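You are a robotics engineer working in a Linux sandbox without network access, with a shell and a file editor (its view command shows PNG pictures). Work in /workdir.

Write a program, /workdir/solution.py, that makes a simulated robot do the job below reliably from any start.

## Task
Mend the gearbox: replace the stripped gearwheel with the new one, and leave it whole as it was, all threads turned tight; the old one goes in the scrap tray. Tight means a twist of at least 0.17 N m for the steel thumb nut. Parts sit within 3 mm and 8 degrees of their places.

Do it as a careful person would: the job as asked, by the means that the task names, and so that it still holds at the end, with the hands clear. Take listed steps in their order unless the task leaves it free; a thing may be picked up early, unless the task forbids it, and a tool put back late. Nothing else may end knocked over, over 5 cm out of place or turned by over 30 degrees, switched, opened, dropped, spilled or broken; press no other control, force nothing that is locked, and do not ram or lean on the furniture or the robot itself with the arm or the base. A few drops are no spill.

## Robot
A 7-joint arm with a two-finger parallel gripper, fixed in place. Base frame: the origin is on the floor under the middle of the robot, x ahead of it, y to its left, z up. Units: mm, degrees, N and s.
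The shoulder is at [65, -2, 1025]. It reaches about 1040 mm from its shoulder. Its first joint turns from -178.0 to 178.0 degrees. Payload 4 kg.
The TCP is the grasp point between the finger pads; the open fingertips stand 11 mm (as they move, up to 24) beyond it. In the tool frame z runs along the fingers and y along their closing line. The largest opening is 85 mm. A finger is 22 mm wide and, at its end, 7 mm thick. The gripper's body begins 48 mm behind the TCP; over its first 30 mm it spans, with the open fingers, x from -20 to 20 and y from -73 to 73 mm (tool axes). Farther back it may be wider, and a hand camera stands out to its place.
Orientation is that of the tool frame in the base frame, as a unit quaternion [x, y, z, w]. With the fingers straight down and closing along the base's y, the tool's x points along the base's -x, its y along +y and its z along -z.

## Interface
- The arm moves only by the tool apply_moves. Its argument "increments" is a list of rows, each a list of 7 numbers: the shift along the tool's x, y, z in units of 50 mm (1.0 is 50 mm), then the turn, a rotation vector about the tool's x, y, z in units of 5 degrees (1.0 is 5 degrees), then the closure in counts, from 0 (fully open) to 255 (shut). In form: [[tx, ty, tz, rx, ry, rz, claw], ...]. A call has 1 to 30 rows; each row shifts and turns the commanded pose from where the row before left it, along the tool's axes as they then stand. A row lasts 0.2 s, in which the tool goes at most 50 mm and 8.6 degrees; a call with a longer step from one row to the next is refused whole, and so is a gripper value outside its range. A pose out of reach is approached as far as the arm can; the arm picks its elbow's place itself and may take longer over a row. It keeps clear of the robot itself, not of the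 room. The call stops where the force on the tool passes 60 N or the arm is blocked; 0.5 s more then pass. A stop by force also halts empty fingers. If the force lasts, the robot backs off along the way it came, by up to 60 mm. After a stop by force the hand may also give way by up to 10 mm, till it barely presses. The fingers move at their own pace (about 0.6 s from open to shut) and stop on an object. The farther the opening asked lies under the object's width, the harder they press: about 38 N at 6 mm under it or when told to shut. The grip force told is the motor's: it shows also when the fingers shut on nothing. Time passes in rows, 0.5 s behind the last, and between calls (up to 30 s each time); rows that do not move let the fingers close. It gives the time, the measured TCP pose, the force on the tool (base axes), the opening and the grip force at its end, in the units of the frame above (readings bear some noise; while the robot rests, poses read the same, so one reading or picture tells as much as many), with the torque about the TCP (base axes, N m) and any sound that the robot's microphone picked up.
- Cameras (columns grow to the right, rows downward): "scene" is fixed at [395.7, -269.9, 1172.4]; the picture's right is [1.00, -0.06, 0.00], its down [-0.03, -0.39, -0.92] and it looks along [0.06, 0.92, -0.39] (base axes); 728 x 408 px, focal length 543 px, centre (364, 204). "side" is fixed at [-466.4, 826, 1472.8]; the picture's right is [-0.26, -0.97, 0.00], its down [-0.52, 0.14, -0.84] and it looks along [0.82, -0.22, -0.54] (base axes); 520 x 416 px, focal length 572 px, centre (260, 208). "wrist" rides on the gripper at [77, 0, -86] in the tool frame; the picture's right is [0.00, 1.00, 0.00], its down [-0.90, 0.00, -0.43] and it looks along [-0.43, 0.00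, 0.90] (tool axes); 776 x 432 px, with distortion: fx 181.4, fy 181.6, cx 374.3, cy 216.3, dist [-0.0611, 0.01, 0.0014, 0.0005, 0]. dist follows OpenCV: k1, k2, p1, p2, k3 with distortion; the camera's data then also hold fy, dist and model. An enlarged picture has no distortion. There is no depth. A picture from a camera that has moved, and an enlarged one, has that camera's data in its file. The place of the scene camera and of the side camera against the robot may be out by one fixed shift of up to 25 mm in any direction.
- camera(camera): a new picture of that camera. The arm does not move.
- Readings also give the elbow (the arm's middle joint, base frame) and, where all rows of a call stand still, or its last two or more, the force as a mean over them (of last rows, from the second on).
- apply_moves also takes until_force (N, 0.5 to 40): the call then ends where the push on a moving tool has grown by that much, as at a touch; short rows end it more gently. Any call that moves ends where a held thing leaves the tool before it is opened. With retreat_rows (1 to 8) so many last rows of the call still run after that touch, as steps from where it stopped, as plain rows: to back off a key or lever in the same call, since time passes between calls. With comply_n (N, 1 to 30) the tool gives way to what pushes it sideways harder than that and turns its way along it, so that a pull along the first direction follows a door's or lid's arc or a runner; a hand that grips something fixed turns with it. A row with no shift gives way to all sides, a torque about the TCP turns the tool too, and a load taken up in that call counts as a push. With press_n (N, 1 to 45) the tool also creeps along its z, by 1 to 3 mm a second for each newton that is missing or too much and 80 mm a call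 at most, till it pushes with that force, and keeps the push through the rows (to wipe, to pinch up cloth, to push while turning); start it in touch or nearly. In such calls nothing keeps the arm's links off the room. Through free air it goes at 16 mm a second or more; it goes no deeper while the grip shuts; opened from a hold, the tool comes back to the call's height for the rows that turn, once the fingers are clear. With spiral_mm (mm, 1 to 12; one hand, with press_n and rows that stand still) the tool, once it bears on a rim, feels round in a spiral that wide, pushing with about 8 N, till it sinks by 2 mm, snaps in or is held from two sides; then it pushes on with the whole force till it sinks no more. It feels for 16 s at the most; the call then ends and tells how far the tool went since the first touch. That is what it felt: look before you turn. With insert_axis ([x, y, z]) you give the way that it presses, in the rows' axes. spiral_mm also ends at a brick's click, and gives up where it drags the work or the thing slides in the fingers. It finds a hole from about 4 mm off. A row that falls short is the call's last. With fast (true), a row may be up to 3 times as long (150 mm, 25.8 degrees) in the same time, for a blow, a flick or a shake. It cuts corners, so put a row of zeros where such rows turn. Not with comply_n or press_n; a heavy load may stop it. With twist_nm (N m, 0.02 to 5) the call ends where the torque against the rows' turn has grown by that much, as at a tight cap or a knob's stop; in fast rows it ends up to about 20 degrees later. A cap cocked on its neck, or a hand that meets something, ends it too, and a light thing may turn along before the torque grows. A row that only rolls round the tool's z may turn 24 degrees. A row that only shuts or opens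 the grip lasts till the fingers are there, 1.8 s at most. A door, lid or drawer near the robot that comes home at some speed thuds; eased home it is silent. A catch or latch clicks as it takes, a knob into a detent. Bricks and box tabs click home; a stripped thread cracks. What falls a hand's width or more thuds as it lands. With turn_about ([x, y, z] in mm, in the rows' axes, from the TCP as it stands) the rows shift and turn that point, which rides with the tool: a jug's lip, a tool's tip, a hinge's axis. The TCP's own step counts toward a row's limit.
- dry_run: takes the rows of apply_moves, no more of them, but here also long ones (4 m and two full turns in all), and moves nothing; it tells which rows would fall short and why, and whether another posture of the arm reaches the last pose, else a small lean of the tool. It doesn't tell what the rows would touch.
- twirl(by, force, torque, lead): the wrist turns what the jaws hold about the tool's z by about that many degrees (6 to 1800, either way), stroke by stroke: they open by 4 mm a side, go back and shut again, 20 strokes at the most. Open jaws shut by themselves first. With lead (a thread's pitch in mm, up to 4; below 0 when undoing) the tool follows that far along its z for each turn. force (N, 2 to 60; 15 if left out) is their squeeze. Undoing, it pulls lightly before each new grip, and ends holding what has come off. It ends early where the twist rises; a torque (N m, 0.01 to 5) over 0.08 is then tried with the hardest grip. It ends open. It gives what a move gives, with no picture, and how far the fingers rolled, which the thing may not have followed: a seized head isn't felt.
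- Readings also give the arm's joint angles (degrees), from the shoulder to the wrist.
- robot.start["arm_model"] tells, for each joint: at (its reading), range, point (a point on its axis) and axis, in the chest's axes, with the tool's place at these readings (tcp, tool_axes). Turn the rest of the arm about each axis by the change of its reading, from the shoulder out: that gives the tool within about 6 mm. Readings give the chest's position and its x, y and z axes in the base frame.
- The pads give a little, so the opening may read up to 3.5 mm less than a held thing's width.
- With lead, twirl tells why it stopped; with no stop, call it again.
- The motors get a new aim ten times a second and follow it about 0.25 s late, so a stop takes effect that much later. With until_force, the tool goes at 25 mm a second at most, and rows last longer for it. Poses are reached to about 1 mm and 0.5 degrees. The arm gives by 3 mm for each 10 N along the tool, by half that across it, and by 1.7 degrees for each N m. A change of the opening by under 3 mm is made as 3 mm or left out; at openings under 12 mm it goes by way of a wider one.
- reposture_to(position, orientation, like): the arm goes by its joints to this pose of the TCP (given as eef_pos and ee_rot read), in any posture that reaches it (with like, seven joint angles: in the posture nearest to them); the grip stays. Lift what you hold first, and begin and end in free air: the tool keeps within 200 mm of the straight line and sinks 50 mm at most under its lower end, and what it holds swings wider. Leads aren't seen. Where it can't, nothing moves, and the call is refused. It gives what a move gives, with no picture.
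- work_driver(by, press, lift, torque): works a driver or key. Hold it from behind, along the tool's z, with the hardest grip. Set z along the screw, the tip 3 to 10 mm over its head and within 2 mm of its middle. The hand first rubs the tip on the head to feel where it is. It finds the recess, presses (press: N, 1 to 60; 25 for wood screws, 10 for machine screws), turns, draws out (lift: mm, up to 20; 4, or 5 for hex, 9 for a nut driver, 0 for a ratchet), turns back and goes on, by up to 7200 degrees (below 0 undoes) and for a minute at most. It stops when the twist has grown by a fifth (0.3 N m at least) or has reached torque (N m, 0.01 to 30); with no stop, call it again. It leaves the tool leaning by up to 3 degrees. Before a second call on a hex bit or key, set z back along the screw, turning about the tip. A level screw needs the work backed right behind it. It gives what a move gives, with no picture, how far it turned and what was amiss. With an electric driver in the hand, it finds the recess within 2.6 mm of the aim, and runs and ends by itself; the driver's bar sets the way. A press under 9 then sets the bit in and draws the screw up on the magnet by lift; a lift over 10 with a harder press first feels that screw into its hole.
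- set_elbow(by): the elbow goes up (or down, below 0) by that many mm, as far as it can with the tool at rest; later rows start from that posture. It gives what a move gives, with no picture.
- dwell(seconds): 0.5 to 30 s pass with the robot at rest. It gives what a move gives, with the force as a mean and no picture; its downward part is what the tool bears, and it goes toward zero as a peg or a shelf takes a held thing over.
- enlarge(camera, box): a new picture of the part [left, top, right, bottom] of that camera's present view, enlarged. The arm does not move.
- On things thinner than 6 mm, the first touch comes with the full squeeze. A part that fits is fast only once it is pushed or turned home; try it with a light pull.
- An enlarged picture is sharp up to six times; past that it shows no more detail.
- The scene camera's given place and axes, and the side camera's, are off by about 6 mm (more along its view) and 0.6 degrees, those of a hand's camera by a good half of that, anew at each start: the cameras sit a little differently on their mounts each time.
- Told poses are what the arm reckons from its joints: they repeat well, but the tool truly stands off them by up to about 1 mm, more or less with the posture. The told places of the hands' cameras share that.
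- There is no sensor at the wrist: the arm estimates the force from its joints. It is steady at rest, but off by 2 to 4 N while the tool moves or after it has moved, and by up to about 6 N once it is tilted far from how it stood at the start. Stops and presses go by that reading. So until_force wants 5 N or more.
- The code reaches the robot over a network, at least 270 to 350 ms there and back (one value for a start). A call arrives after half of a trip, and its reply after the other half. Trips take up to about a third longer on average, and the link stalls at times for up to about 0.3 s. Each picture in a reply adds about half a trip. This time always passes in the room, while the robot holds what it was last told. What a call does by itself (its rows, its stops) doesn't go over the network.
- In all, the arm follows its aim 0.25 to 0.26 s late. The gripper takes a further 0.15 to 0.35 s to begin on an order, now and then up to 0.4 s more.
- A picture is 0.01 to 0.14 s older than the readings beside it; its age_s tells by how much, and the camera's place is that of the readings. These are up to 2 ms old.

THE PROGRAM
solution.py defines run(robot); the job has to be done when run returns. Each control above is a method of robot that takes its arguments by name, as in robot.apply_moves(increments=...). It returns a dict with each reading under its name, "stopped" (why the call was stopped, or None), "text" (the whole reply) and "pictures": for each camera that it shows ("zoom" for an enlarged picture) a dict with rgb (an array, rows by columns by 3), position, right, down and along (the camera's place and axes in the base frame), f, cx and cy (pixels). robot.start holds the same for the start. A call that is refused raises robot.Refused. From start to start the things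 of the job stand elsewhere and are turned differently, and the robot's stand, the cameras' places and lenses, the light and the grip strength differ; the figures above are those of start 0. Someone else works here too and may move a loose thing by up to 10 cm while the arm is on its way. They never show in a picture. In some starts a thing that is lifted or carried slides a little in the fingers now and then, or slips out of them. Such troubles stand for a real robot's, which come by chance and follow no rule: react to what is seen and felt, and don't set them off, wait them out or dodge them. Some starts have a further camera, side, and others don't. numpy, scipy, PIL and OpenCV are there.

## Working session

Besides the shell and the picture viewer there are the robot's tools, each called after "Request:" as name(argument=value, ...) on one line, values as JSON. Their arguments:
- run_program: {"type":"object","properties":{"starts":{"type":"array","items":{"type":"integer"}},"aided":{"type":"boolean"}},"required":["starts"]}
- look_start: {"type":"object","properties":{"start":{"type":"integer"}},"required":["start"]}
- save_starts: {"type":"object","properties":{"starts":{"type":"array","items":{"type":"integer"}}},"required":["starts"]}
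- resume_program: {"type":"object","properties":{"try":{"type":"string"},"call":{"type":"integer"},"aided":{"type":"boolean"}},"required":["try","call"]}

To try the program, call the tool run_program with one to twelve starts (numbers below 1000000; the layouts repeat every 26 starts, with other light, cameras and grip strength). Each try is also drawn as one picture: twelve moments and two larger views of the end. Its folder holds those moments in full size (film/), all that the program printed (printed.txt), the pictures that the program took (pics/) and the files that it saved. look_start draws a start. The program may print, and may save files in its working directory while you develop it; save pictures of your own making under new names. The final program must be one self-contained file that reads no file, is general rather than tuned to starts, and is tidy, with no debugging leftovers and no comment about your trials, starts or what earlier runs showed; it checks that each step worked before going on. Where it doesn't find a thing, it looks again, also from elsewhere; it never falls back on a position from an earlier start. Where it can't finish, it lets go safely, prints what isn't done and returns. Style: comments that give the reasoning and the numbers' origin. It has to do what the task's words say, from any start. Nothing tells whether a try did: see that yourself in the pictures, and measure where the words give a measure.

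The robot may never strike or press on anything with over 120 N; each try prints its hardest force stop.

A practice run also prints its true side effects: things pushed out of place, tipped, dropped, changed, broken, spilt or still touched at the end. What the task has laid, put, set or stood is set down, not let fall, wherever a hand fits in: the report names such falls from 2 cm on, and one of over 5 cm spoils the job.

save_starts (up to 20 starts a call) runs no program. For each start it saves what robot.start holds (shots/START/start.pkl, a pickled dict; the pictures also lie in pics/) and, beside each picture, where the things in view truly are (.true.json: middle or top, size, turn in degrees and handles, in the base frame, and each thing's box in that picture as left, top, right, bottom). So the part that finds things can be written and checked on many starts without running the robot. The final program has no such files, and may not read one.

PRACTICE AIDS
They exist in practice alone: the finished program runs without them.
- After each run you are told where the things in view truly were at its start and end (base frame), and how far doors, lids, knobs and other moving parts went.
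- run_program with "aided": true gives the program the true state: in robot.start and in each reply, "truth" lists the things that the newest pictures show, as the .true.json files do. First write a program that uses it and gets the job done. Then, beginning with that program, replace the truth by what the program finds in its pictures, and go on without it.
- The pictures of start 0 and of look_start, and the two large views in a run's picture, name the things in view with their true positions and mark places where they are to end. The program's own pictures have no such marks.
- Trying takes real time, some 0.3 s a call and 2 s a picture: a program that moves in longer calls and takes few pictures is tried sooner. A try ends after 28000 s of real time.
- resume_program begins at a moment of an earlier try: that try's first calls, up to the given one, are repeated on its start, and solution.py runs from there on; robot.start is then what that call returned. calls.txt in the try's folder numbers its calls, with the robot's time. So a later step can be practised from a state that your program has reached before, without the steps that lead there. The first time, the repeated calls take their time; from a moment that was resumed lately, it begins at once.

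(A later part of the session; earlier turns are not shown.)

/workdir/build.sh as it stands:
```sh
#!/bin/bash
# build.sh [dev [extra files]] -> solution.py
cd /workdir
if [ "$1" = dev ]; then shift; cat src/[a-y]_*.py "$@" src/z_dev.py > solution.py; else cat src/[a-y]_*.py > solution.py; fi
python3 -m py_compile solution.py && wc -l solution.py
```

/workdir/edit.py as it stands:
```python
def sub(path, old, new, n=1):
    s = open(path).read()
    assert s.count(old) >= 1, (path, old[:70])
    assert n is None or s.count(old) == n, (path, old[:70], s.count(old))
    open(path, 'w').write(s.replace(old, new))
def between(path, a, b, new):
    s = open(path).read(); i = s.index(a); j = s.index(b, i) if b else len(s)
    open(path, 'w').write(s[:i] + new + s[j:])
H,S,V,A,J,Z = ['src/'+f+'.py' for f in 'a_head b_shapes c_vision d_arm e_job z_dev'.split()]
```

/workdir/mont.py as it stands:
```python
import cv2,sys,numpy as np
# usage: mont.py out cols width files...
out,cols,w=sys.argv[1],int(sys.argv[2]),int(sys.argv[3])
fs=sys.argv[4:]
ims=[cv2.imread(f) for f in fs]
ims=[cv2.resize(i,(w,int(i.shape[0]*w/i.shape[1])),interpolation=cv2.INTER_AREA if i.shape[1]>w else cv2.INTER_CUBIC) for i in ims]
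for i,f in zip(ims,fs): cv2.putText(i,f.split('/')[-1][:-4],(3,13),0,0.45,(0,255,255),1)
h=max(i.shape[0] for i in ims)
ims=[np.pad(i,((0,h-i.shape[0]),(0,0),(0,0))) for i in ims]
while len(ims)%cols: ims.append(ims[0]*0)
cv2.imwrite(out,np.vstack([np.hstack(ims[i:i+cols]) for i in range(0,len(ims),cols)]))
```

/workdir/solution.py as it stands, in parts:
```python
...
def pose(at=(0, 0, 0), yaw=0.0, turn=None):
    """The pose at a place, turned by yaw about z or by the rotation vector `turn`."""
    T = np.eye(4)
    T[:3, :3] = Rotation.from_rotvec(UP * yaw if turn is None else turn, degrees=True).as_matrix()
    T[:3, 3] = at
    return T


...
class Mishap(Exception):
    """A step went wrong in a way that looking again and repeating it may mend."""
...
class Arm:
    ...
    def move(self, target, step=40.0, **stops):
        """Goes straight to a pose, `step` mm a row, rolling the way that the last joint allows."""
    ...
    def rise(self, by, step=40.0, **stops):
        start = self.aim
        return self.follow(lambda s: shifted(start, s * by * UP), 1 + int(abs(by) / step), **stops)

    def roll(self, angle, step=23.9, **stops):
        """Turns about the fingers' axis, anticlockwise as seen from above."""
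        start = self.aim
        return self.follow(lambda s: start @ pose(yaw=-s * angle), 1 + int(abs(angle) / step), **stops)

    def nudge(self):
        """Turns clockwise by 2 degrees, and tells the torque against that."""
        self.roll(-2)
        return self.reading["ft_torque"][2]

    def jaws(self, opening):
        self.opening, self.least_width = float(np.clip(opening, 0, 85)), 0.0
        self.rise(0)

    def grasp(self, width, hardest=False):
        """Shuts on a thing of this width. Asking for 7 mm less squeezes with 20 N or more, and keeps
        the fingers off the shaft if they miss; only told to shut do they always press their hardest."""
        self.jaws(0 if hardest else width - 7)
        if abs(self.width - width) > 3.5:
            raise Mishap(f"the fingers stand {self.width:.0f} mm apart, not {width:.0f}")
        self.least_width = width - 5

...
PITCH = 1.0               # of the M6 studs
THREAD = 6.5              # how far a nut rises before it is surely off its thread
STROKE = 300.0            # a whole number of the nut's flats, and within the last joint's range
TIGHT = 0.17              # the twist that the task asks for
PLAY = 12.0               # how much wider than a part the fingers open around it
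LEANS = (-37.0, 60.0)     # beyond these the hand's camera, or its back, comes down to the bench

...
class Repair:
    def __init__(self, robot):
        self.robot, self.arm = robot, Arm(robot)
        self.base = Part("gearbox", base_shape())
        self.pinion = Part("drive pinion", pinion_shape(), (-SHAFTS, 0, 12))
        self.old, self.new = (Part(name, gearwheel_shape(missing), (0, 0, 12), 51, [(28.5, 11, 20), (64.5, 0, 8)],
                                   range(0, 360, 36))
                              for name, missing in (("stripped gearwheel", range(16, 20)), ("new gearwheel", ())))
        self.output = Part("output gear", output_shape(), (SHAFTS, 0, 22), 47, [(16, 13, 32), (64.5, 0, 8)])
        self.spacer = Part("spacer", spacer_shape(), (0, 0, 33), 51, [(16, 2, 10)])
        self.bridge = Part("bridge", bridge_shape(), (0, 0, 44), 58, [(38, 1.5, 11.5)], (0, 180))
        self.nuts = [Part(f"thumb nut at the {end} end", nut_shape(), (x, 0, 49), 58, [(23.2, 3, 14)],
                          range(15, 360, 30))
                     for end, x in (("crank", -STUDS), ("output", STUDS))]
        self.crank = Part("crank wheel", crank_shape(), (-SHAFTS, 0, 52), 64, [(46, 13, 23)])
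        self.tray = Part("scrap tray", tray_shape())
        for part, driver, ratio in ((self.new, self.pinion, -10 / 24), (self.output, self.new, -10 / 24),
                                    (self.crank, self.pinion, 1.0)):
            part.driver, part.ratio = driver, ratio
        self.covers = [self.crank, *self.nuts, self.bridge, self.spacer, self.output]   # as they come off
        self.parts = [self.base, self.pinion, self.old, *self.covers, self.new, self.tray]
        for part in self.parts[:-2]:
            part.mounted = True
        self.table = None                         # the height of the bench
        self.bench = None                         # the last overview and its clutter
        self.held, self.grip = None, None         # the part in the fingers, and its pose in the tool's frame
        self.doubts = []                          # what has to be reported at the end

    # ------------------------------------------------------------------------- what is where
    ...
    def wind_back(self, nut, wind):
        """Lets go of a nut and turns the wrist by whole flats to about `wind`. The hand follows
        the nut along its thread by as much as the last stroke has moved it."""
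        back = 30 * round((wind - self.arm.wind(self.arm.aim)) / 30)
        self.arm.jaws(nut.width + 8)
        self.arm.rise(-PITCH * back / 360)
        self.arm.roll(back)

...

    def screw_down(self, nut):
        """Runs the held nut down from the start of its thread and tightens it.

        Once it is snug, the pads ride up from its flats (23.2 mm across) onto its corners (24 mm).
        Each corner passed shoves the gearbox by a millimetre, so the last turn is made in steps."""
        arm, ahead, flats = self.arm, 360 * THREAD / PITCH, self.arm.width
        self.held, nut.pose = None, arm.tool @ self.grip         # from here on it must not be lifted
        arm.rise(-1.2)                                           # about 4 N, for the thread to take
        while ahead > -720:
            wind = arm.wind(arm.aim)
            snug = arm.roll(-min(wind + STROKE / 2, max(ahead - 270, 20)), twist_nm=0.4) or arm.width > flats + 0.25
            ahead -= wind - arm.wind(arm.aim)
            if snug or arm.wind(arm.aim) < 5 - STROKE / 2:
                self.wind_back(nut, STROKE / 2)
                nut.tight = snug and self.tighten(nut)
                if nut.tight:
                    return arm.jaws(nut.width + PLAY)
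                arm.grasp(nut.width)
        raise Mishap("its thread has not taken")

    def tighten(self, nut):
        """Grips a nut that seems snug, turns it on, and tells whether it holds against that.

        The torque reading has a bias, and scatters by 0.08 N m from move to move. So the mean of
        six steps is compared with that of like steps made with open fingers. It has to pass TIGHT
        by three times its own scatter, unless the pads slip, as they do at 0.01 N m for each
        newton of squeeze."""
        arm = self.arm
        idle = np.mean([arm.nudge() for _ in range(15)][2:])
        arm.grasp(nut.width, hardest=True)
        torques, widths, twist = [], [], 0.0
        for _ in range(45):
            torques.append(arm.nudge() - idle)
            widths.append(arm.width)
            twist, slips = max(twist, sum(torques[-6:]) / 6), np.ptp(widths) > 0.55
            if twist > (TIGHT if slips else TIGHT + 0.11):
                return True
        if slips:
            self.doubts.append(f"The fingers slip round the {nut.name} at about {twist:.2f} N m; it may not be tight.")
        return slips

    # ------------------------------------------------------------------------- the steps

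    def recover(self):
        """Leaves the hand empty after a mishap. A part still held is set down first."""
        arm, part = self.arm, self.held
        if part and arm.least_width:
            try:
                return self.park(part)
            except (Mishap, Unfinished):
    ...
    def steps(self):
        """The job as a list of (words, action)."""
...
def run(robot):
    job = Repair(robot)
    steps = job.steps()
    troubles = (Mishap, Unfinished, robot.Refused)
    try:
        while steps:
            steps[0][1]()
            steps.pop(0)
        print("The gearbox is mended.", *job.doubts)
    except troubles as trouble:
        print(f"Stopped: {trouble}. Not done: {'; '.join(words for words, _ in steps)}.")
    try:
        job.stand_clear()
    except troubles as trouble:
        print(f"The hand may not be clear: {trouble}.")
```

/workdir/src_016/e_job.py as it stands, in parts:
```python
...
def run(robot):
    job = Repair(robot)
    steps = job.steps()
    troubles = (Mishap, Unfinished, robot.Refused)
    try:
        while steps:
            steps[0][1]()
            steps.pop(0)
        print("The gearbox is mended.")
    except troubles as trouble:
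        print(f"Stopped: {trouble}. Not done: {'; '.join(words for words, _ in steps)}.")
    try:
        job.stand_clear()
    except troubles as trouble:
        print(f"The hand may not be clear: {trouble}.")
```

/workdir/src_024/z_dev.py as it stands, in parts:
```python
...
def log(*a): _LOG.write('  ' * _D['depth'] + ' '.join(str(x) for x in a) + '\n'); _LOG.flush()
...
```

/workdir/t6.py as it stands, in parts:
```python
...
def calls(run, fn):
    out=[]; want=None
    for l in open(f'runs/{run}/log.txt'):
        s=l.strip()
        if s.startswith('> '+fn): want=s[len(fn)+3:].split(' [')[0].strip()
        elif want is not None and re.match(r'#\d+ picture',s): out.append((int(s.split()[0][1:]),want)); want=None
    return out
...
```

Request:
run_program(starts=[53,54,55,56,57,58,59,60,61,62,63,64])

```text
start 53: the program ran to its end; ended at 1213 s after 543 calls; force stops 0; side effects: none; picture: runs/024_start53/film.png
truly, at the start (base frame, mm): drive pinion middle [428.0, 502.0, 778.0], turned -45.0 degrees; gearwheel middle [542.0, 208.0, 750.0], turned 142.0 degrees; output gear middle [488.0, 442.0, 778.0], turned -45.0 degrees; gear bridge middle [458.0, 472.0, 790.0], turned -45.0 degrees; crank wheel middle [428.0, 502.0, 812.0], turned -45.0 degrees; steel thumb nut middle [391.0, 540.0, 796.0], turned -45.0 degrees; steel thumb nut middle [525.0, 405.0, 796.0], turned -45.0 degrees; stripped gearwheel middle [460.0, 474.0, 762.0], turned -45.0 degrees; scrap top [296.0, 634.0, 744.0], turned -71.0 degrees; gearbox base middle [458.0, 472.0, 769.0], turned -45.0 degrees; scrap tray middle [296.0, 634.0, 754.0], turned -71.0 degrees
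truly, at the end (base frame, mm): drive pinion middle [427.0, 502.0, 778.0], turned -45.0 degrees; gearwheel middle [458.0, 472.0, 762.0], turned 135.0 degrees; output gear middle [487.0, 442.0, 778.0], turned -45.0 degrees; gear bridge middle [458.0, 472.0, 790.0], turned -45.0 degrees; crank wheel middle [427.0, 501.0, 812.0], turned -43.0 degrees; steel thumb nut middle [390.0, 539.0, 796.0], turned -95.0 degrees; steel thumb nut middle [525.0, 405.0, 796.0], turned 144.0 degrees; stripped gearwheel middle [294.0, 627.0, 754.0], turned -45.0 degrees; scrap top [296.0, 634.0, 744.0], turned -71.0 degrees; scrap tray middle [296.0, 634.0, 754.0], turned -71.0 degrees; gearbox base middle [458.0, 472.0, 769.0], turned -45.0 degrees; gearbox leaflet middle [597.0, 685.0, 873.0], turned -53.0 degrees; roller cheek middle [55.0, 748.0, 750.0], turned -32.0 degrees
The gearbox is mended.

start 54: the program ran to its end; ended at 1214 s after 542 calls; force stops 0; side effects: none; picture: runs/024_start54/film.png
truly, at the start (base frame, mm): drive pinion middle [534.0, 467.0, 778.0], turned -45.0 degrees; gearwheel middle [677.0, 273.0, 750.0], turned 40.0 degrees; output gear middle [594.0, 407.0, 778.0], turned -45.0 degrees; gear bridge middle [564.0, 437.0, 790.0], turned -45.0 degrees; crank wheel middle [534.0, 467.0, 812.0], turned -45.0 degrees; steel thumb nut middle [497.0, 504.0, 796.0], turned -45.0 degrees; steel thumb nut middle [631.0, 370.0, 796.0], turned -45.0 degrees; stripped gearwheel middle [566.0, 439.0, 762.0], turned -45.0 degrees; scrap top [421.0, 599.0, 744.0], turned -45.0 degrees; gearbox base middle [564.0, 437.0, 769.0], turned -45.0 degrees; scrap tray middle [421.0, 599.0, 754.0], turned -45.0 degrees
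truly, at the end (base frame, mm): drive pinion middle [534.0, 466.0, 778.0], turned -45.0 degrees; gearwheel middle [564.0, 436.0, 762.0], turned 135.0 degrees; output gear middle [594.0, 407.0, 778.0], turned -45.0 degrees; gear bridge middle [564.0, 436.0, 790.0], turned -44.0 degrees; crank wheel middle [534.0, 467.0, 812.0], turned -44.0 degrees; steel thumb nut middle [497.0, 503.0, 796.0], turned -64.0 degrees; steel thumb nut middle [631.0, 369.0, 796.0], turned 176.0 degrees; stripped gearwheel middle [417.0, 592.0, 754.0], turned -45.0 degrees; scrap top [421.0, 599.0, 744.0], turned -45.0 degrees; scrap tray middle [421.0, 599.0, 754.0], turned -45.0 degrees; gearbox base middle [564.0, 436.0, 769.0], turned -45.0 degrees; gearbox leaflet middle [705.0, 658.0, 873.0], turned -41.0 degrees; roller cheek middle [161.0, 713.0, 750.0], turned -32.0 degrees
The gearbox is mended.

start 55: the program ran to its end; ended at 1397 s after 643 calls; force stops 0; side effects: none; picture: runs/024_start55/film.png
truly, at the start (base frame, mm): drive pinion middle [464.0, 538.0, 778.0], turned -45.0 degrees; gearwheel middle [581.0, 334.0, 750.0], turned -145.0 degrees; output gear middle [524.0, 478.0, 778.0], turned -45.0 degrees; gear bridge middle [494.0, 508.0, 790.0], turned -45.0 degrees; crank wheel middle [464.0, 538.0, 812.0], turned -45.0 degrees; steel thumb nut middle [426.0, 575.0, 796.0], turned -45.0 degrees; steel thumb nut middle [561.0, 441.0, 796.0], turned -45.0 degrees; stripped gearwheel middle [495.0, 509.0, 762.0], turned -45.0 degrees; scrap top [282.0, 659.0, 744.0], turned -61.0 degrees; gearbox base middle [494.0, 508.0, 769.0], turned -45.0 degrees
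truly, at the end (base frame, mm): drive pinion middle [464.0, 538.0, 778.0], turned -45.0 degrees; gearwheel middle [494.0, 508.0, 762.0], turned -46.0 degrees; output gear middle [523.0, 478.0, 778.0], turned -46.0 degrees; gear bridge middle [494.0, 508.0, 790.0], turned -46.0 degrees; crank wheel middle [464.0, 539.0, 812.0], turned -44.0 degrees; steel thumb nut middle [427.0, 576.0, 796.0], turned 91.0 degrees; steel thumb nut middle [560.0, 440.0, 796.0], turned 121.0 degrees; stripped gearwheel middle [280.0, 653.0, 754.0], turned -45.0 degrees; scrap top [282.0, 659.0, 744.0], turned -61.0 degrees; scrap tray middle [282.0, 659.0, 754.0], turned -61.0 degrees; roller cheek middle [90.0, 783.0, 750.0], turned -32.0 degrees; gearbox base middle [494.0, 508.0, 769.0], turned -45.0 degrees
thumb nut at the crank end: the fingers stand 16 mm apart, not 23; trying again
The gearbox is mended. The fingers slip round the thumb nut at the crank end at about 0.09 N m; it may not be tight.

start 56: the program ran to its end; ended at 1414 s after 619 calls; force stops 0; side effects: none; picture: runs/024_start56/film.png
truly, at the start (base frame, mm): drive pinion middle [464.0, 467.0, 778.0], turned -45.0 degrees; gearwheel middle [681.0, 280.0, 750.0], turned -21.0 degrees; output gear middle [524.0, 407.0, 778.0], turned -45.0 degrees; gear bridge middle [494.0, 437.0, 790.0], turned -45.0 degrees; crank wheel middle [464.0, 467.0, 812.0], turned -45.0 degrees; steel thumb nut middle [426.0, 504.0, 796.0], turned -45.0 degrees; steel thumb nut middle [561.0, 370.0, 796.0], turned -45.0 degrees; stripped gearwheel middle [495.0, 439.0, 762.0], turned -45.0 degrees; scrap top [275.0, 625.0, 744.0], turned -30.0 degrees; scrap tray middle [275.0, 625.0, 754.0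], turned -30.0 degrees; gearbox base middle [494.0, 437.0, 769.0], turned -45.0 degrees
truly, at the end (base frame, mm): drive pinion middle [463.0, 468.0, 778.0], turned -47.0 degrees; gearwheel middle [492.0, 438.0, 762.0], turned -46.0 degrees; output gear middle [522.0, 407.0, 778.0], turned -46.0 degrees; gear bridge middle [493.0, 437.0, 790.0], turned -46.0 degrees; crank wheel middle [463.0, 468.0, 812.0], turned -46.0 degrees; steel thumb nut middle [426.0, 505.0, 796.0], turned -63.0 degrees; steel thumb nut middle [559.0, 370.0, 796.0], turned 142.0 degrees; stripped gearwheel middle [273.0, 618.0, 754.0], turned -45.0 degrees; scrap top [275.0, 625.0, 744.0], turned -30.0 degrees; scrap tray middle [275.0, 625.0, 754.0], turned -30.0 degrees; roller cheek middle [90.0, 713.0, 750.0], turned -32.0 degrees; gearbox base middle [492.0, 438.0, 769.0], turned -46.0 degrees; gearbox leaflet middle [676.0, 595.0, 873.0], turned -61.0 degrees; yellow t-shirt middle [320.0, 994.0, 775.0], its own corners (two of the hem, then the upper outer ends) [[295.0, 934.0, 741.0], [298.0, 1003.0, 741.0], [403.0, 1061.0, 741.0], [365.0, 983.0, 741.0]], the middle of its top edge [347.0, 990.0, 817.0], 17% lying open
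crank wheel: it slipped out of the fingers; trying again
spacer: it does not come off by itself; trying again
spacer: it does not come off by itself; trying again
spacer: it does not come off by itself; trying again
thumb nut at the output end: the fingers stand 16 mm apart, not 23; trying again
The gearbox is mended.

start 57: the program ran to its end; ended at 1222 s after 545 calls; force stops 0; side effects: none; picture: runs/024_start57/film.png
truly, at the start (base frame, mm): drive pinion middle [499.0, 432.0, 778.0], turned -45.0 degrees; gearwheel middle [528.0, 226.0, 750.0], turned -155.0 degrees; shaft spacer middle [529.0, 402.0, 778.0], turned -45.0 degrees; output gear middle [559.0, 372.0, 778.0], turned -45.0 degrees; gear bridge middle [529.0, 402.0, 790.0], turned -45.0 degrees; crank wheel middle [499.0, 432.0, 812.0], turned -45.0 degrees; steel thumb nut middle [462.0, 469.0, 796.0], turned -45.0 degrees; steel thumb nut middle [596.0, 334.0, 796.0], turned -45.0 degrees; stripped gearwheel middle [530.0, 403.0, 762.0], turned -45.0 degrees; scrap top [312.0, 564.0, 744.0], turned -23.0 degrees; scrap tray middle [312.0, 564.0, 754.0], turned -23.0 degrees; roller cheek middle [125.0, 677.0, 750.0], turned -32.0 degrees
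truly, at the end (base frame, mm): drive pinion middle [498.0, 431.0, 778.0], turned -49.0 degrees; gearwheel middle [528.0, 402.0, 762.0], turned -40.0 degrees; shaft spacer middle [528.0, 402.0, 778.0], turned -45.0 degrees; output gear middle [559.0, 372.0, 778.0], turned -49.0 degrees; gear bridge middle [528.0, 402.0, 790.0], turned -45.0 degrees; crank wheel middle [498.0, 432.0, 812.0], turned -48.0 degrees; steel thumb nut middle [461.0, 468.0, 796.0], turned -64.0 degrees; steel thumb nut middle [596.0, 335.0, 796.0], turned 117.0 degrees; stripped gearwheel middle [309.0, 556.0, 754.0], turned -45.0 degrees; scrap top [312.0, 564.0, 744.0], turned -23.0 degrees; scrap tray middle [312.0, 564.0, 754.0], turned -23.0 degrees; roller cheek middle [125.0, 677.0, 750.0], turned -32.0 degrees; gearbox base middle [528.0, 402.0, 769.0], turned -45.0 degrees
The gearbox is mended.

start 58: the program ran to its end; ended at 1233 s after 550 calls; force stops 0; side effects: none; picture: runs/024_start58/film.png
truly, at the start (base frame, mm): drive pinion middle [428.0, 502.0, 778.0], turned -45.0 degrees; gearwheel middle [534.0, 226.0, 750.0], turned 43.0 degrees; output gear middle [488.0, 442.0, 778.0], turned -45.0 degrees; gear bridge middle [458.0, 472.0, 790.0], turned -45.0 degrees; crank wheel middle [428.0, 502.0, 812.0], turned -45.0 degrees; steel thumb nut middle [391.0, 540.0, 796.0], turned -45.0 degrees; steel thumb nut middle [525.0, 405.0, 796.0], turned -45.0 degrees; stripped gearwheel middle [460.0, 474.0, 762.0], turned -45.0 degrees; scrap top [234.0, 743.0, 744.0], turned -46.0 degrees; gearbox base middle [458.0, 472.0, 769.0], turned -45.0 degrees; scrap tray middle [234.0, 743.0, 754.0], turned -46.0 degrees
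truly, at the end (base frame, mm): drive pinion middle [428.0, 502.0, 778.0], turned -45.0 degrees; gearwheel middle [458.0, 472.0, 762.0], turned 135.0 degrees; output gear middle [488.0, 442.0, 778.0], turned -45.0 degrees; gear bridge middle [458.0, 473.0, 790.0], turned -45.0 degrees; crank wheel middle [428.0, 502.0, 812.0], turned -43.0 degrees; steel thumb nut middle [391.0, 539.0, 796.0], turned -58.0 degrees; steel thumb nut middle [525.0, 405.0, 796.0], turned 122.0 degrees; stripped gearwheel middle [233.0, 733.0, 754.0], turned -45.0 degrees; scrap top [234.0, 743.0, 744.0], turned -46.0 degrees; scrap tray middle [234.0, 743.0, 754.0], turned -46.0 degrees; roller cheek middle [55.0, 748.0, 750.0], turned -32.0 degrees; gearbox base middle [458.0, 472.0, 769.0], turned -45.0 degrees; yellow t-shirt middle [285.0, 1029.0, 775.0], its own corners (two of the hem, then the upper outer ends) [[260.0, 969.0, 741.0], [262.0, 1039.0, 741.0], [367.0, 1096.0, 741.0], [330.0, 1019.0, 741.0]], the middle of its top edge [311.0, 1025.0, 817.0], 17% lying open
The gearbox is mended.

start 59: the program ran to its end; ended at 1232 s after 543 calls; force stops 0; side effects: none; picture: runs/024_start59/film.png
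truly, at the start (base frame, mm): drive pinion middle [499.0, 432.0, 778.0], turned -45.0 degrees; gearwheel middle [531.0, 228.0, 750.0], turned -173.0 degrees; output gear middle [559.0, 372.0, 778.0], turned -45.0 degrees; gear bridge middle [529.0, 402.0, 790.0], turned -45.0 degrees; crank wheel middle [499.0, 432.0, 812.0], turned -45.0 degrees; steel thumb nut middle [462.0, 469.0, 796.0], turned -45.0 degrees; steel thumb nut middle [596.0, 334.0, 796.0], turned -45.0 degrees; stripped gearwheel middle [530.0, 403.0, 762.0], turned -45.0 degrees; scrap top [322.0, 589.0, 744.0], turned -28.0 degrees; gearbox base middle [529.0, 402.0, 769.0], turned -45.0 degrees
truly, at the end (base frame, mm): drive pinion middle [499.0, 431.0, 778.0], turned -45.0 degrees; gearwheel middle [529.0, 400.0, 762.0], turned 135.0 degrees; output gear middle [559.0, 370.0, 778.0], turned -45.0 degrees; gear bridge middle [529.0, 400.0, 790.0], turned -45.0 degrees; crank wheel middle [499.0, 431.0, 812.0], turned -45.0 degrees; steel thumb nut middle [462.0, 468.0, 796.0], turned -62.0 degrees; steel thumb nut middle [596.0, 333.0, 796.0], turned 146.0 degrees; stripped gearwheel middle [320.0, 582.0, 754.0], turned -45.0 degrees; scrap top [322.0, 589.0, 744.0], turned -28.0 degrees; scrap tray middle [322.0, 589.0, 754.0], turned -28.0 degrees; roller cheek middle [125.0, 677.0, 750.0], turned -32.0 degrees; gearbox base middle [529.0, 401.0, 769.0], turned -45.0 degrees; yellow t-shirt middle [356.0, 959.0, 775.0], its own corners (two of the hem, then the upper outer ends) [[331.0, 899.0, 741.0], [333.0, 968.0, 741.0], [438.0, 1025.0, 741.0], [400.0, 948.0, 741.0]], the middle of its top edge [382.0, 954.0, 817.0], 17% lying open
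The gearbox is mended.

start 60: the program ran to its end; ended at 1197 s after 533 calls; force stops 0; side effects: none; picture: runs/024_start60/film.png
truly, at the start (base frame, mm): drive pinion middle [464.0, 396.0, 778.0], turned -45.0 degrees; gearwheel middle [646.0, 127.0, 750.0], turned -133.0 degrees; output gear middle [524.0, 336.0, 778.0], turned -45.0 degrees; gear bridge middle [494.0, 366.0, 790.0], turned -45.0 degrees; crank wheel middle [464.0, 396.0, 812.0], turned -45.0 degrees; steel thumb nut middle [426.0, 433.0, 796.0], turned -45.0 degrees; steel thumb nut middle [561.0, 299.0, 796.0], turned -45.0 degrees; stripped gearwheel middle [495.0, 368.0, 762.0], turned -45.0 degrees; scrap top [285.0, 522.0, 744.0], turned -71.0 degrees; roller cheek middle [90.0, 642.0, 750.0], turned -32.0 degrees; scrap tray middle [285.0, 522.0, 754.0], turned -71.0 degrees
truly, at the end (base frame, mm): gearwheel middle [492.0, 366.0, 762.0], turned -46.0 degrees; output gear middle [522.0, 335.0, 778.0], turned -45.0 degrees; gear bridge middle [492.0, 365.0, 790.0], turned -46.0 degrees; crank wheel middle [463.0, 396.0, 812.0], turned -44.0 degrees; steel thumb nut middle [426.0, 433.0, 796.0], turned -64.0 degrees; steel thumb nut middle [559.0, 297.0, 796.0], turned 150.0 degrees; stripped gearwheel middle [282.0, 515.0, 754.0], turned -45.0 degrees; scrap top [285.0, 522.0, 744.0], turned -71.0 degrees; scrap tray middle [285.0, 522.0, 754.0], turned -71.0 degrees; roller cheek middle [90.0, 642.0, 750.0], turned -32.0 degrees; gearbox base middle [492.0, 365.0, 769.0], turned -46.0 degrees
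The gearbox is mended.

start 61: the program ran to its end; ended at 1152 s after 534 calls; force stops 0; side effects: none; picture: runs/024_start61/film.png
truly, at the start (base frame, mm): drive pinion middle [428.0, 361.0, 778.0], turned -45.0 degrees; gearwheel middle [548.0, 158.0, 750.0], turned 89.0 degrees; output gear middle [488.0, 301.0, 778.0], turned -45.0 degrees; gear bridge middle [458.0, 331.0, 790.0], turned -45.0 degrees; crank wheel middle [428.0, 361.0, 812.0], turned -45.0 degrees; steel thumb nut middle [391.0, 398.0, 796.0], turned -45.0 degrees; steel thumb nut middle [525.0, 264.0, 796.0], turned -45.0 degrees; stripped gearwheel middle [460.0, 332.0, 762.0], turned -45.0 degrees; scrap top [271.0, 535.0, 744.0], turned -57.0 degrees; scrap tray middle [271.0, 535.0, 754.0], turned -57.0 degrees; roller cheek middle [55.0, 607.0, 750.0], turned -32.0 degrees; gearbox base middle [458.0, 331.0, 769.0], turned -45.0 degrees
truly, at the end (base frame, mm): drive pinion middle [428.0, 361.0, 778.0], turned -45.0 degrees; gearwheel middle [458.0, 330.0, 762.0], turned 135.0 degrees; output gear middle [488.0, 300.0, 778.0], turned -45.0 degrees; gear bridge middle [458.0, 330.0, 790.0], turned -45.0 degrees; crank wheel middle [428.0, 361.0, 812.0], turned -45.0 degrees; steel thumb nut middle [391.0, 398.0, 796.0], turned -37.0 degrees; steel thumb nut middle [525.0, 263.0, 796.0], turned 143.0 degrees; stripped gearwheel middle [268.0, 528.0, 754.0], turned -45.0 degrees; scrap top [271.0, 535.0, 744.0], turned -57.0 degrees; scrap tray middle [271.0, 535.0, 754.0], turned -57.0 degrees; roller cheek middle [55.0, 607.0, 750.0], turned -32.0 degrees; gearbox base middle [458.0, 330.0, 769.0], turned -45.0 degrees; gearbox leaflet middle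 [645.0, 484.0, 873.0], turned -35.0 degrees; yellow t-shirt middle [285.0, 888.0, 775.0], its own corners (two of the hem, then the upper outer ends) [[260.0, 828.0, 741.0], [262.0, 897.0, 741.0], [367.0, 955.0, 741.0], [330.0, 877.0, 741.0]], the middle of its top edge [311.0, 884.0, 817.0], 17% lying open
The gearbox is mended.

start 62: the program ran to its end; ended at 1219 s after 557 calls; force stops 0; side effects: none; picture: runs/024_start62/film.png
truly, at the start (base frame, mm): drive pinion middle [393.0, 396.0, 778.0], turned -45.0 degrees; gearwheel middle [535.0, 190.0, 750.0], turned -127.0 degrees; output gear middle [453.0, 336.0, 778.0], turned -45.0 degrees; gear bridge middle [423.0, 366.0, 790.0], turned -45.0 degrees; crank wheel middle [393.0, 396.0, 812.0], turned -45.0 degrees; steel thumb nut middle [356.0, 433.0, 796.0], turned -45.0 degrees; steel thumb nut middle [490.0, 299.0, 796.0], turned -45.0 degrees; stripped gearwheel middle [424.0, 368.0, 762.0], turned -45.0 degrees; scrap top [201.0, 554.0, 744.0], turned -31.0 degrees; gearbox base middle [423.0, 366.0, 769.0], turned -45.0 degrees
truly, at the end (base frame, mm): drive pinion middle [393.0, 396.0, 778.0], turned -45.0 degrees; gearwheel middle [423.0, 366.0, 762.0], turned -45.0 degrees; output gear middle [453.0, 336.0, 778.0], turned -45.0 degrees; gear bridge middle [423.0, 366.0, 790.0], turned -45.0 degrees; crank wheel middle [393.0, 396.0, 812.0], turned -44.0 degrees; steel thumb nut middle [356.0, 433.0, 796.0], turned -85.0 degrees; steel thumb nut middle [490.0, 298.0, 796.0], turned 119.0 degrees; stripped gearwheel middle [200.0, 546.0, 754.0], turned -45.0 degrees; scrap top [201.0, 554.0, 744.0], turned -31.0 degrees; scrap tray middle [201.0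, 554.0, 754.0], turned -31.0 degrees; roller cheek middle [19.0, 642.0, 750.0], turned -32.0 degrees; gearbox base middle [423.0, 366.0, 769.0], turned -45.0 degrees; yellow t-shirt middle [250.0, 923.0, 775.0], its own corners (two of the hem, then the upper outer ends) [[224.0, 863.0, 741.0], [227.0, 932.0, 741.0], [332.0, 990.0, 741.0], [294.0, 913.0, 741.0]], the middle of its top edge [276.0, 919.0, 817.0], 17% lying open
output gear: the fingers stand 8 mm apart, not 16; trying again
The gearbox is mended.

start 63: the program ran to its end; ended at 1196 s after 544 calls; force stops 0; side effects: none; picture: runs/024_start63/film.png
truly, at the start (base frame, mm): drive pinion middle [464.0, 396.0, 778.0], turned -45.0 degrees; gearwheel middle [718.0, 177.0, 750.0], turned 58.0 degrees; output gear middle [524.0, 336.0, 778.0], turned -45.0 degrees; gear bridge middle [494.0, 366.0, 790.0], turned -45.0 degrees; crank wheel middle [464.0, 396.0, 812.0], turned -45.0 degrees; steel thumb nut middle [426.0, 433.0, 796.0], turned -45.0 degrees; steel thumb nut middle [561.0, 299.0, 796.0], turned -45.0 degrees; stripped gearwheel middle [495.0, 368.0, 762.0], turned -45.0 degrees; scrap top [308.0, 587.0, 744.0], turned -64.0 degrees; gearbox base middle [494.0, 366.0, 769.0], turned -45.0 degrees; scrap tray middle [308.0, 587.0, 754.0], turned -64.0 degrees
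truly, at the end (base frame, mm): drive pinion middle [463.0, 396.0, 778.0], turned -47.0 degrees; gearwheel middle [493.0, 366.0, 762.0], turned 136.0 degrees; output gear middle [524.0, 336.0, 778.0], turned -45.0 degrees; gear bridge middle [493.0, 366.0, 790.0], turned -45.0 degrees; crank wheel middle [463.0, 396.0, 812.0], turned -46.0 degrees; steel thumb nut middle [426.0, 433.0, 796.0], turned -94.0 degrees; steel thumb nut middle [560.0, 299.0, 796.0], turned 150.0 degrees; stripped gearwheel middle [305.0, 581.0, 754.0], turned -45.0 degrees; scrap top [308.0, 587.0, 744.0], turned -64.0 degrees; scrap tray middle [308.0, 587.0, 754.0], turned -64.0 degrees; roller cheek middle [90.0, 642.0, 750.0], turned -32.0 degrees; gearbox base middle [493.0, 366.0, 769.0], turned -45.0 degrees; yellow t-shirt middle [320.0, 923.0, 775.0], its own corners (two of the hem, then the upper outer ends) [[295.0, 863.0, 741.0], [298.0, 932.0, 741.0], [403.0, 990.0, 741.0], [365.0, 913.0, 741.0]], the middle of its top edge [347.0, 919.0, 817.0], 17% lying open; gearbox leaflet middle [708.0, 507.0, 873.0], turned -29.0 degrees
spacer: it slipped out of the fingers; trying again
The gearbox is mended.

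start 64: the program ran to its end; ended at 1172 s after 534 calls; force stops 0; side effects: none; picture: runs/024_start64/film.png
truly, at the start (base frame, mm): drive pinion middle [393.0, 396.0, 778.0], turned -45.0 degrees; gearwheel middle [454.0, 148.0, 750.0], turned -75.0 degrees; output gear middle [453.0, 336.0, 778.0], turned -45.0 degrees; gear bridge middle [423.0, 366.0, 790.0], turned -45.0 degrees; crank wheel middle [393.0, 396.0, 812.0], turned -45.0 degrees; steel thumb nut middle [356.0, 433.0, 796.0], turned -45.0 degrees; steel thumb nut middle [490.0, 299.0, 796.0], turned -45.0 degrees; stripped gearwheel middle [424.0, 368.0, 762.0], turned -45.0 degrees; scrap top [193.0, 504.0, 744.0], turned -42.0 degrees
truly, at the end (base frame, mm): drive pinion middle [394.0, 396.0, 778.0], turned -46.0 degrees; gearwheel middle [424.0, 366.0, 762.0], turned -46.0 degrees; output gear middle [453.0, 335.0, 778.0], turned -46.0 degrees; gear bridge middle [424.0, 366.0, 790.0], turned -46.0 degrees; crank wheel middle [394.0, 396.0, 812.0], turned -45.0 degrees; steel thumb nut middle [357.0, 433.0, 796.0], turned -64.0 degrees; steel thumb nut middle [490.0, 298.0, 796.0], turned 115.0 degrees; stripped gearwheel middle [193.0, 496.0, 754.0], turned -45.0 degrees; scrap top [193.0, 504.0, 744.0], turned -42.0 degrees; scrap tray middle [193.0, 504.0, 754.0], turned -42.0 degrees; roller cheek middle [19.0, 642.0, 750.0], turned -32.0 degrees; gearbox base middle [424.0, 366.0, 769.0], turned -45.0 degrees
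The gearbox is mended.
```

```bash
cd /workdir
python3 - <<'EOF'
L=[l.split() for l in open('/workdir/runs/024_start55/calls.txt')]
out=[];p=0
for l in L:
    t=float(l[1]); 
    if int(l[0])>455: out.append((f'[{l[0]}]' if l[3]!='apply_moves' or t-p>1.7 else '')+('P' if l[3]!='apply_moves' else f'{t-p:.1f}'))
    p=t
print(' '.join(out))
EOF
```

```text
1.4 1.1 [458]5.7 1.1 1.0 1.1 1.0 1.4 1.1 1.0 1.1 1.1 1.0 1.1 1.0 1.1 1.1 1.0 1.3 1.1 1.0 1.1 1.0 1.0 1.1 1.0 1.1 1.1 1.0 1.1 1.0 1.1 1.0 1.1 1.0 1.1 1.0 1.2 1.0 1.1 1.0 1.1 [498]1.7 [499]1.9 1.0 1.0 1.1 1.2 1.0 1.0 1.1 1.0 1.1 1.0 1.1 1.1 1.0 1.1 1.0 1.1 1.0 1.1 1.0 1.1 [520]2.2 1.3 [522]4.4 [523]P [524]P [525]3.1 [526]2.6 1.5 [528]5.9 [529]P [530]1.7 [531]P [532]2.7 [533]6.7 [534]P [535]P 1.6 [537]1.7 [538]2.5 1.1 [540]1.7 1.4 1.1 [543]5.9 1.6 [545]5.8 1.5 1.0 [548]5.8 1.4 [550]5.8 [551]1.8 1.0 [553]5.9 1.4 [555]8.7 1.4 1.1 [558]5.7 1.5 [560]8.8 [561]1.8 1.0 [563]5.8 1.5 [565]5.7 [566]1.8 1.0 [568]5.9 1.4 [570]5.7 1.5 1.0 [573]5.9 [574]1.9 [575]4.0 1.2 1.2 1.1 1.3 1.0 [581]1.8 1.1 [583]5.7 1.4 1.4 1.5 1.0 1.3 1.0 1.1 1.1 1.0 1.0 1.1 1.0 1.1 1.0 1.1 1.1 1.0 1.0 1.1 1.0 1.5 1.0 1.1 1.0 1.1 1.0 1.3 1.4 [612]6.5 [613]P [614]P [615]3.4 [616]P [617]3.3 [618]P [619]7.9 [620]3.6 [621]2.2 [622]P [623]4.5 1.3 [625]P [626]P [627]P [628]1.7 1.3 [630]3.4 [631]1.9 1.6 1.0 [634]P [635]P [636]3.7 [637]P [638]3.4 [639]P [640]7.0 [641]P [642]4.1 [643]1.7
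```

View /workdir/runs/024_start55/film.png

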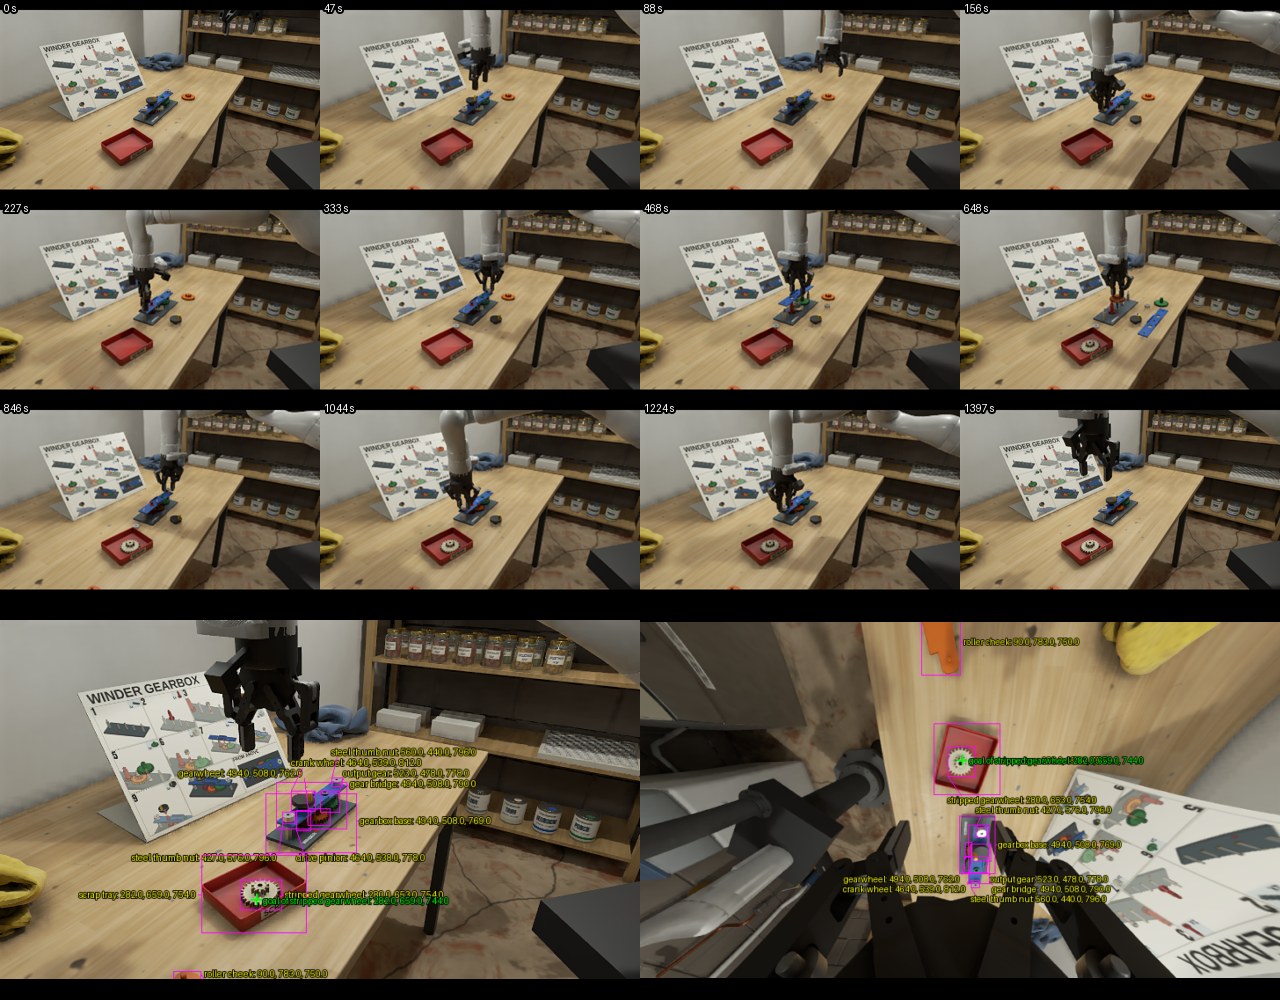

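```bash
cd /workdir
cat > ct.py <<'EOF'
import sys
L=[l.split() for l in open(f'/workdir/runs/{sys.argv[1]}/calls.txt')]
out=[];p=0
for l in L:
    t=float(l[1]); 
    if int(sys.argv[2])<=int(l[0])<=int(sys.argv[3]): out.append((f'[{l[0]}]' if l[3]!='apply_moves' or t-p>1.7 else '')+('P' if l[3]!='apply_moves' else f'{t-p:.1f}'))
    p=t
print(' '.join(out))
EOF
python3 ct.py 024_start55 405 460; ls runs/024_start55/pics | tail -45 | grep png | tr '\n' ' '; ls runs/024_start55/pics | wc -l; grep -c enlarge runs/024_start55/calls.txt; grep enlarge runs/024_start55/calls.txt | tail -32 | cut -d' ' -f1 | tr '\n' ' '
```

```text
1.0 1.1 1.5 1.0 1.1 1.0 1.1 1.2 1.0 [414]1.8 1.1 1.0 1.1 1.0 1.0 [420]2.2 1.6 1.0 [423]P [424]P [425]3.5 [426]P [427]3.3 [428]P [429]1.9 [430]3.8 1.5 1.4 [433]1.9 1.2 [435]3.0 [436]P [437]4.5 [438]P [439]4.8 [440]P [441]4.1 [442]P [443]11.6 [444]4.0 [445]1.7 [446]P [447]4.3 [448]3.6 [449]P [450]P [451]1.8 1.4 [453]2.5 1.1 1.7 1.4 1.1 [458]5.7 1.1 1.0
494_zoom.png 498_zoom.png 501_zoom.png 502_zoom.png 577_zoom.png 578_zoom.png 583_zoom.png 585_zoom.png 588_zoom.png 589_zoom.png 670_zoom.png 671_zoom.png 673_zoom.png 675_zoom.png 679_zoom.png 683_zoom.png 684_zoom.png 685_zoom.png 692_zoom.png 693_zoom.png 695_zoom.png 697_zoom.png 699_zoom.png 252
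123
342 343 423 424 426 428 436 438 440 442 446 449 450 523 524 529 531 534 535 613 614 616 618 622 625 626 627 634 635 637 639 641 
```

```bash
cd /workdir; P=runs/024_start55/pics; python3 mont.py /tmp/m.png 3 420 $P/498_zoom.png $P/501_zoom.png $P/502_zoom.png $P/577_zoom.png $P/578_zoom.png $P/583_zoom.png
```

```text
(no output)
```

View /tmp/m.png

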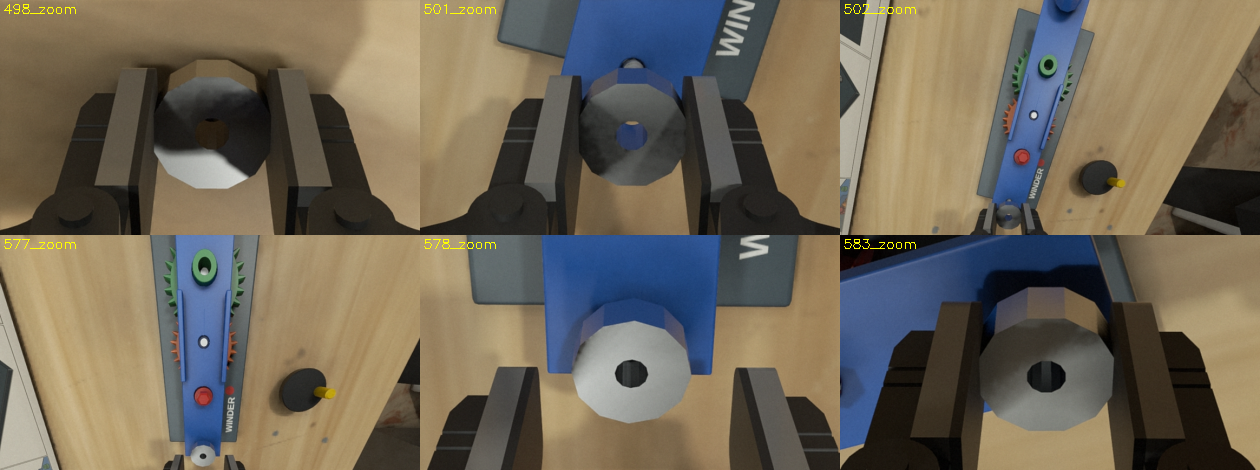

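```bash
cd /workdir; python3 - <<'EOF'
exec(open('/workdir/edit.py').read())
s=open(J).read()
a=s.index('    def screw_down(self, nut):'); b=s.index('    # ------------------------------------------------------------------------- the steps')
new='''    def screw_down(self, nut):
        """Runs the held nut down from the start of its thread and tightens it.

        Once it is snug, the pads ride up from its flats (23.2 mm across) onto its corners (24 mm).
        Each corner passed shoves the gearbox by a millimetre, so the last turn is made in steps."""
        arm, ahead, narrowest = self.arm, 360 * THREAD / PITCH, np.inf
        self.held, nut.pose = None, arm.tool @ self.grip         # from here on it must not be lifted
        arm.rise(-1.2)                                           # about 4 N, for the thread to take
        while ahead > -720:
            wind, narrowest = arm.wind(arm.aim), min(narrowest, arm.width)
            resists = arm.roll(-min(wind + STROKE / 2, max(ahead - 270, 20)), twist_nm=0.4)
            snug = resists or arm.width > narrowest + 0.25
            ahead -= wind - arm.wind(arm.aim)
            if snug or arm.wind(arm.aim) < 5 - STROKE / 2:
                self.wind_back(nut, STROKE / 2)
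                nut.tight = snug and self.tighten(nut)
                if nut.tight:
                    return arm.jaws(nut.width + PLAY)
                ahead -= NIP if snug else 0
                arm.grasp(nut.width)
        raise Mishap("it does not come tight")

    def tighten(self, nut):
        """Grips a nut that seems snug, turns it on, and tells whether it holds against that.

        The torque reading has a bias, and scatters by 0.08 N m from move to move. So the mean of
        six steps is compared with that of like steps made with open fingers. It has to pass TIGHT
        by three times its own scatter, unless the corners force the pads apart: even without
        friction that takes the squeeze times a flat's length, 33 N x 6.2 mm = 0.2 N m or more."""
        arm = self.arm
        idle = np.mean([arm.nudge() for _ in range(15)][2:])
        arm.grasp(nut.width, hardest=True)
        torques, twist, narrowest, spread = [], 0.0, arm.width, 0.0
        for _ in range(NIP // 2):
            torques.append(arm.nudge() - idle)
            twist = max(twist, sum(torques[-6:]) / 6)
            narrowest, spread = min(narrowest, arm.width), max(spread, arm.width - narrowest)
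            if twist > (TIGHT if spread > 0.55 else TIGHT + 0.11):
                return True
        return False

'''
open(J,'w').write(s[:a]+new+s[b:])
sub(J, '''TIGHT = 0.17              # the twist that the task asks for
''', '''TIGHT = 0.17              # the twist that the task asks for
NIP = 90                  # the most that a snug nut is turned on to find it tight: three corners
''')
sub(J, '''        self.doubts = []                          # what has to be reported at the end
''', '')
sub(J, 'print("The gearbox is mended.", *job.doubts)', 'print("The gearbox is mended.")')
EOF
cat > x_skew.py <<'EOF'


_SK = [15, 11, -11, 15, 15, 15]
_gp = Repair.grasp_pose
def grasp_pose(self, part):
    g = _gp(self, part)
    if g and part in self.nuts and not part.mounted and not part.fallen:
        k = _SK[(int(self.base.pose[0, 3] // 35) + self.nuts.index(part)) % 3]
        log('SKEW', k)
        return g[0] @ pose(yaw=k), g[1], g[2]
    return g
Repair.grasp_pose = grasp_pose
_st = Repair.steps
Repair.steps = lambda self: [s for s in _st(self) if 'nut' in s[0] or 'crank' in s[0] or 'find' in s[0]][:-1]
EOF
./build.sh dev; timeout 500 python3 smoke.py 23 38 2>&1 | tail -3; ./build.sh dev x_skew.py; grep -n doubts solution.py
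```

```text
1757 solution.py
23 ok
38 mishap there was no room for the fingers
1771 solution.py
```

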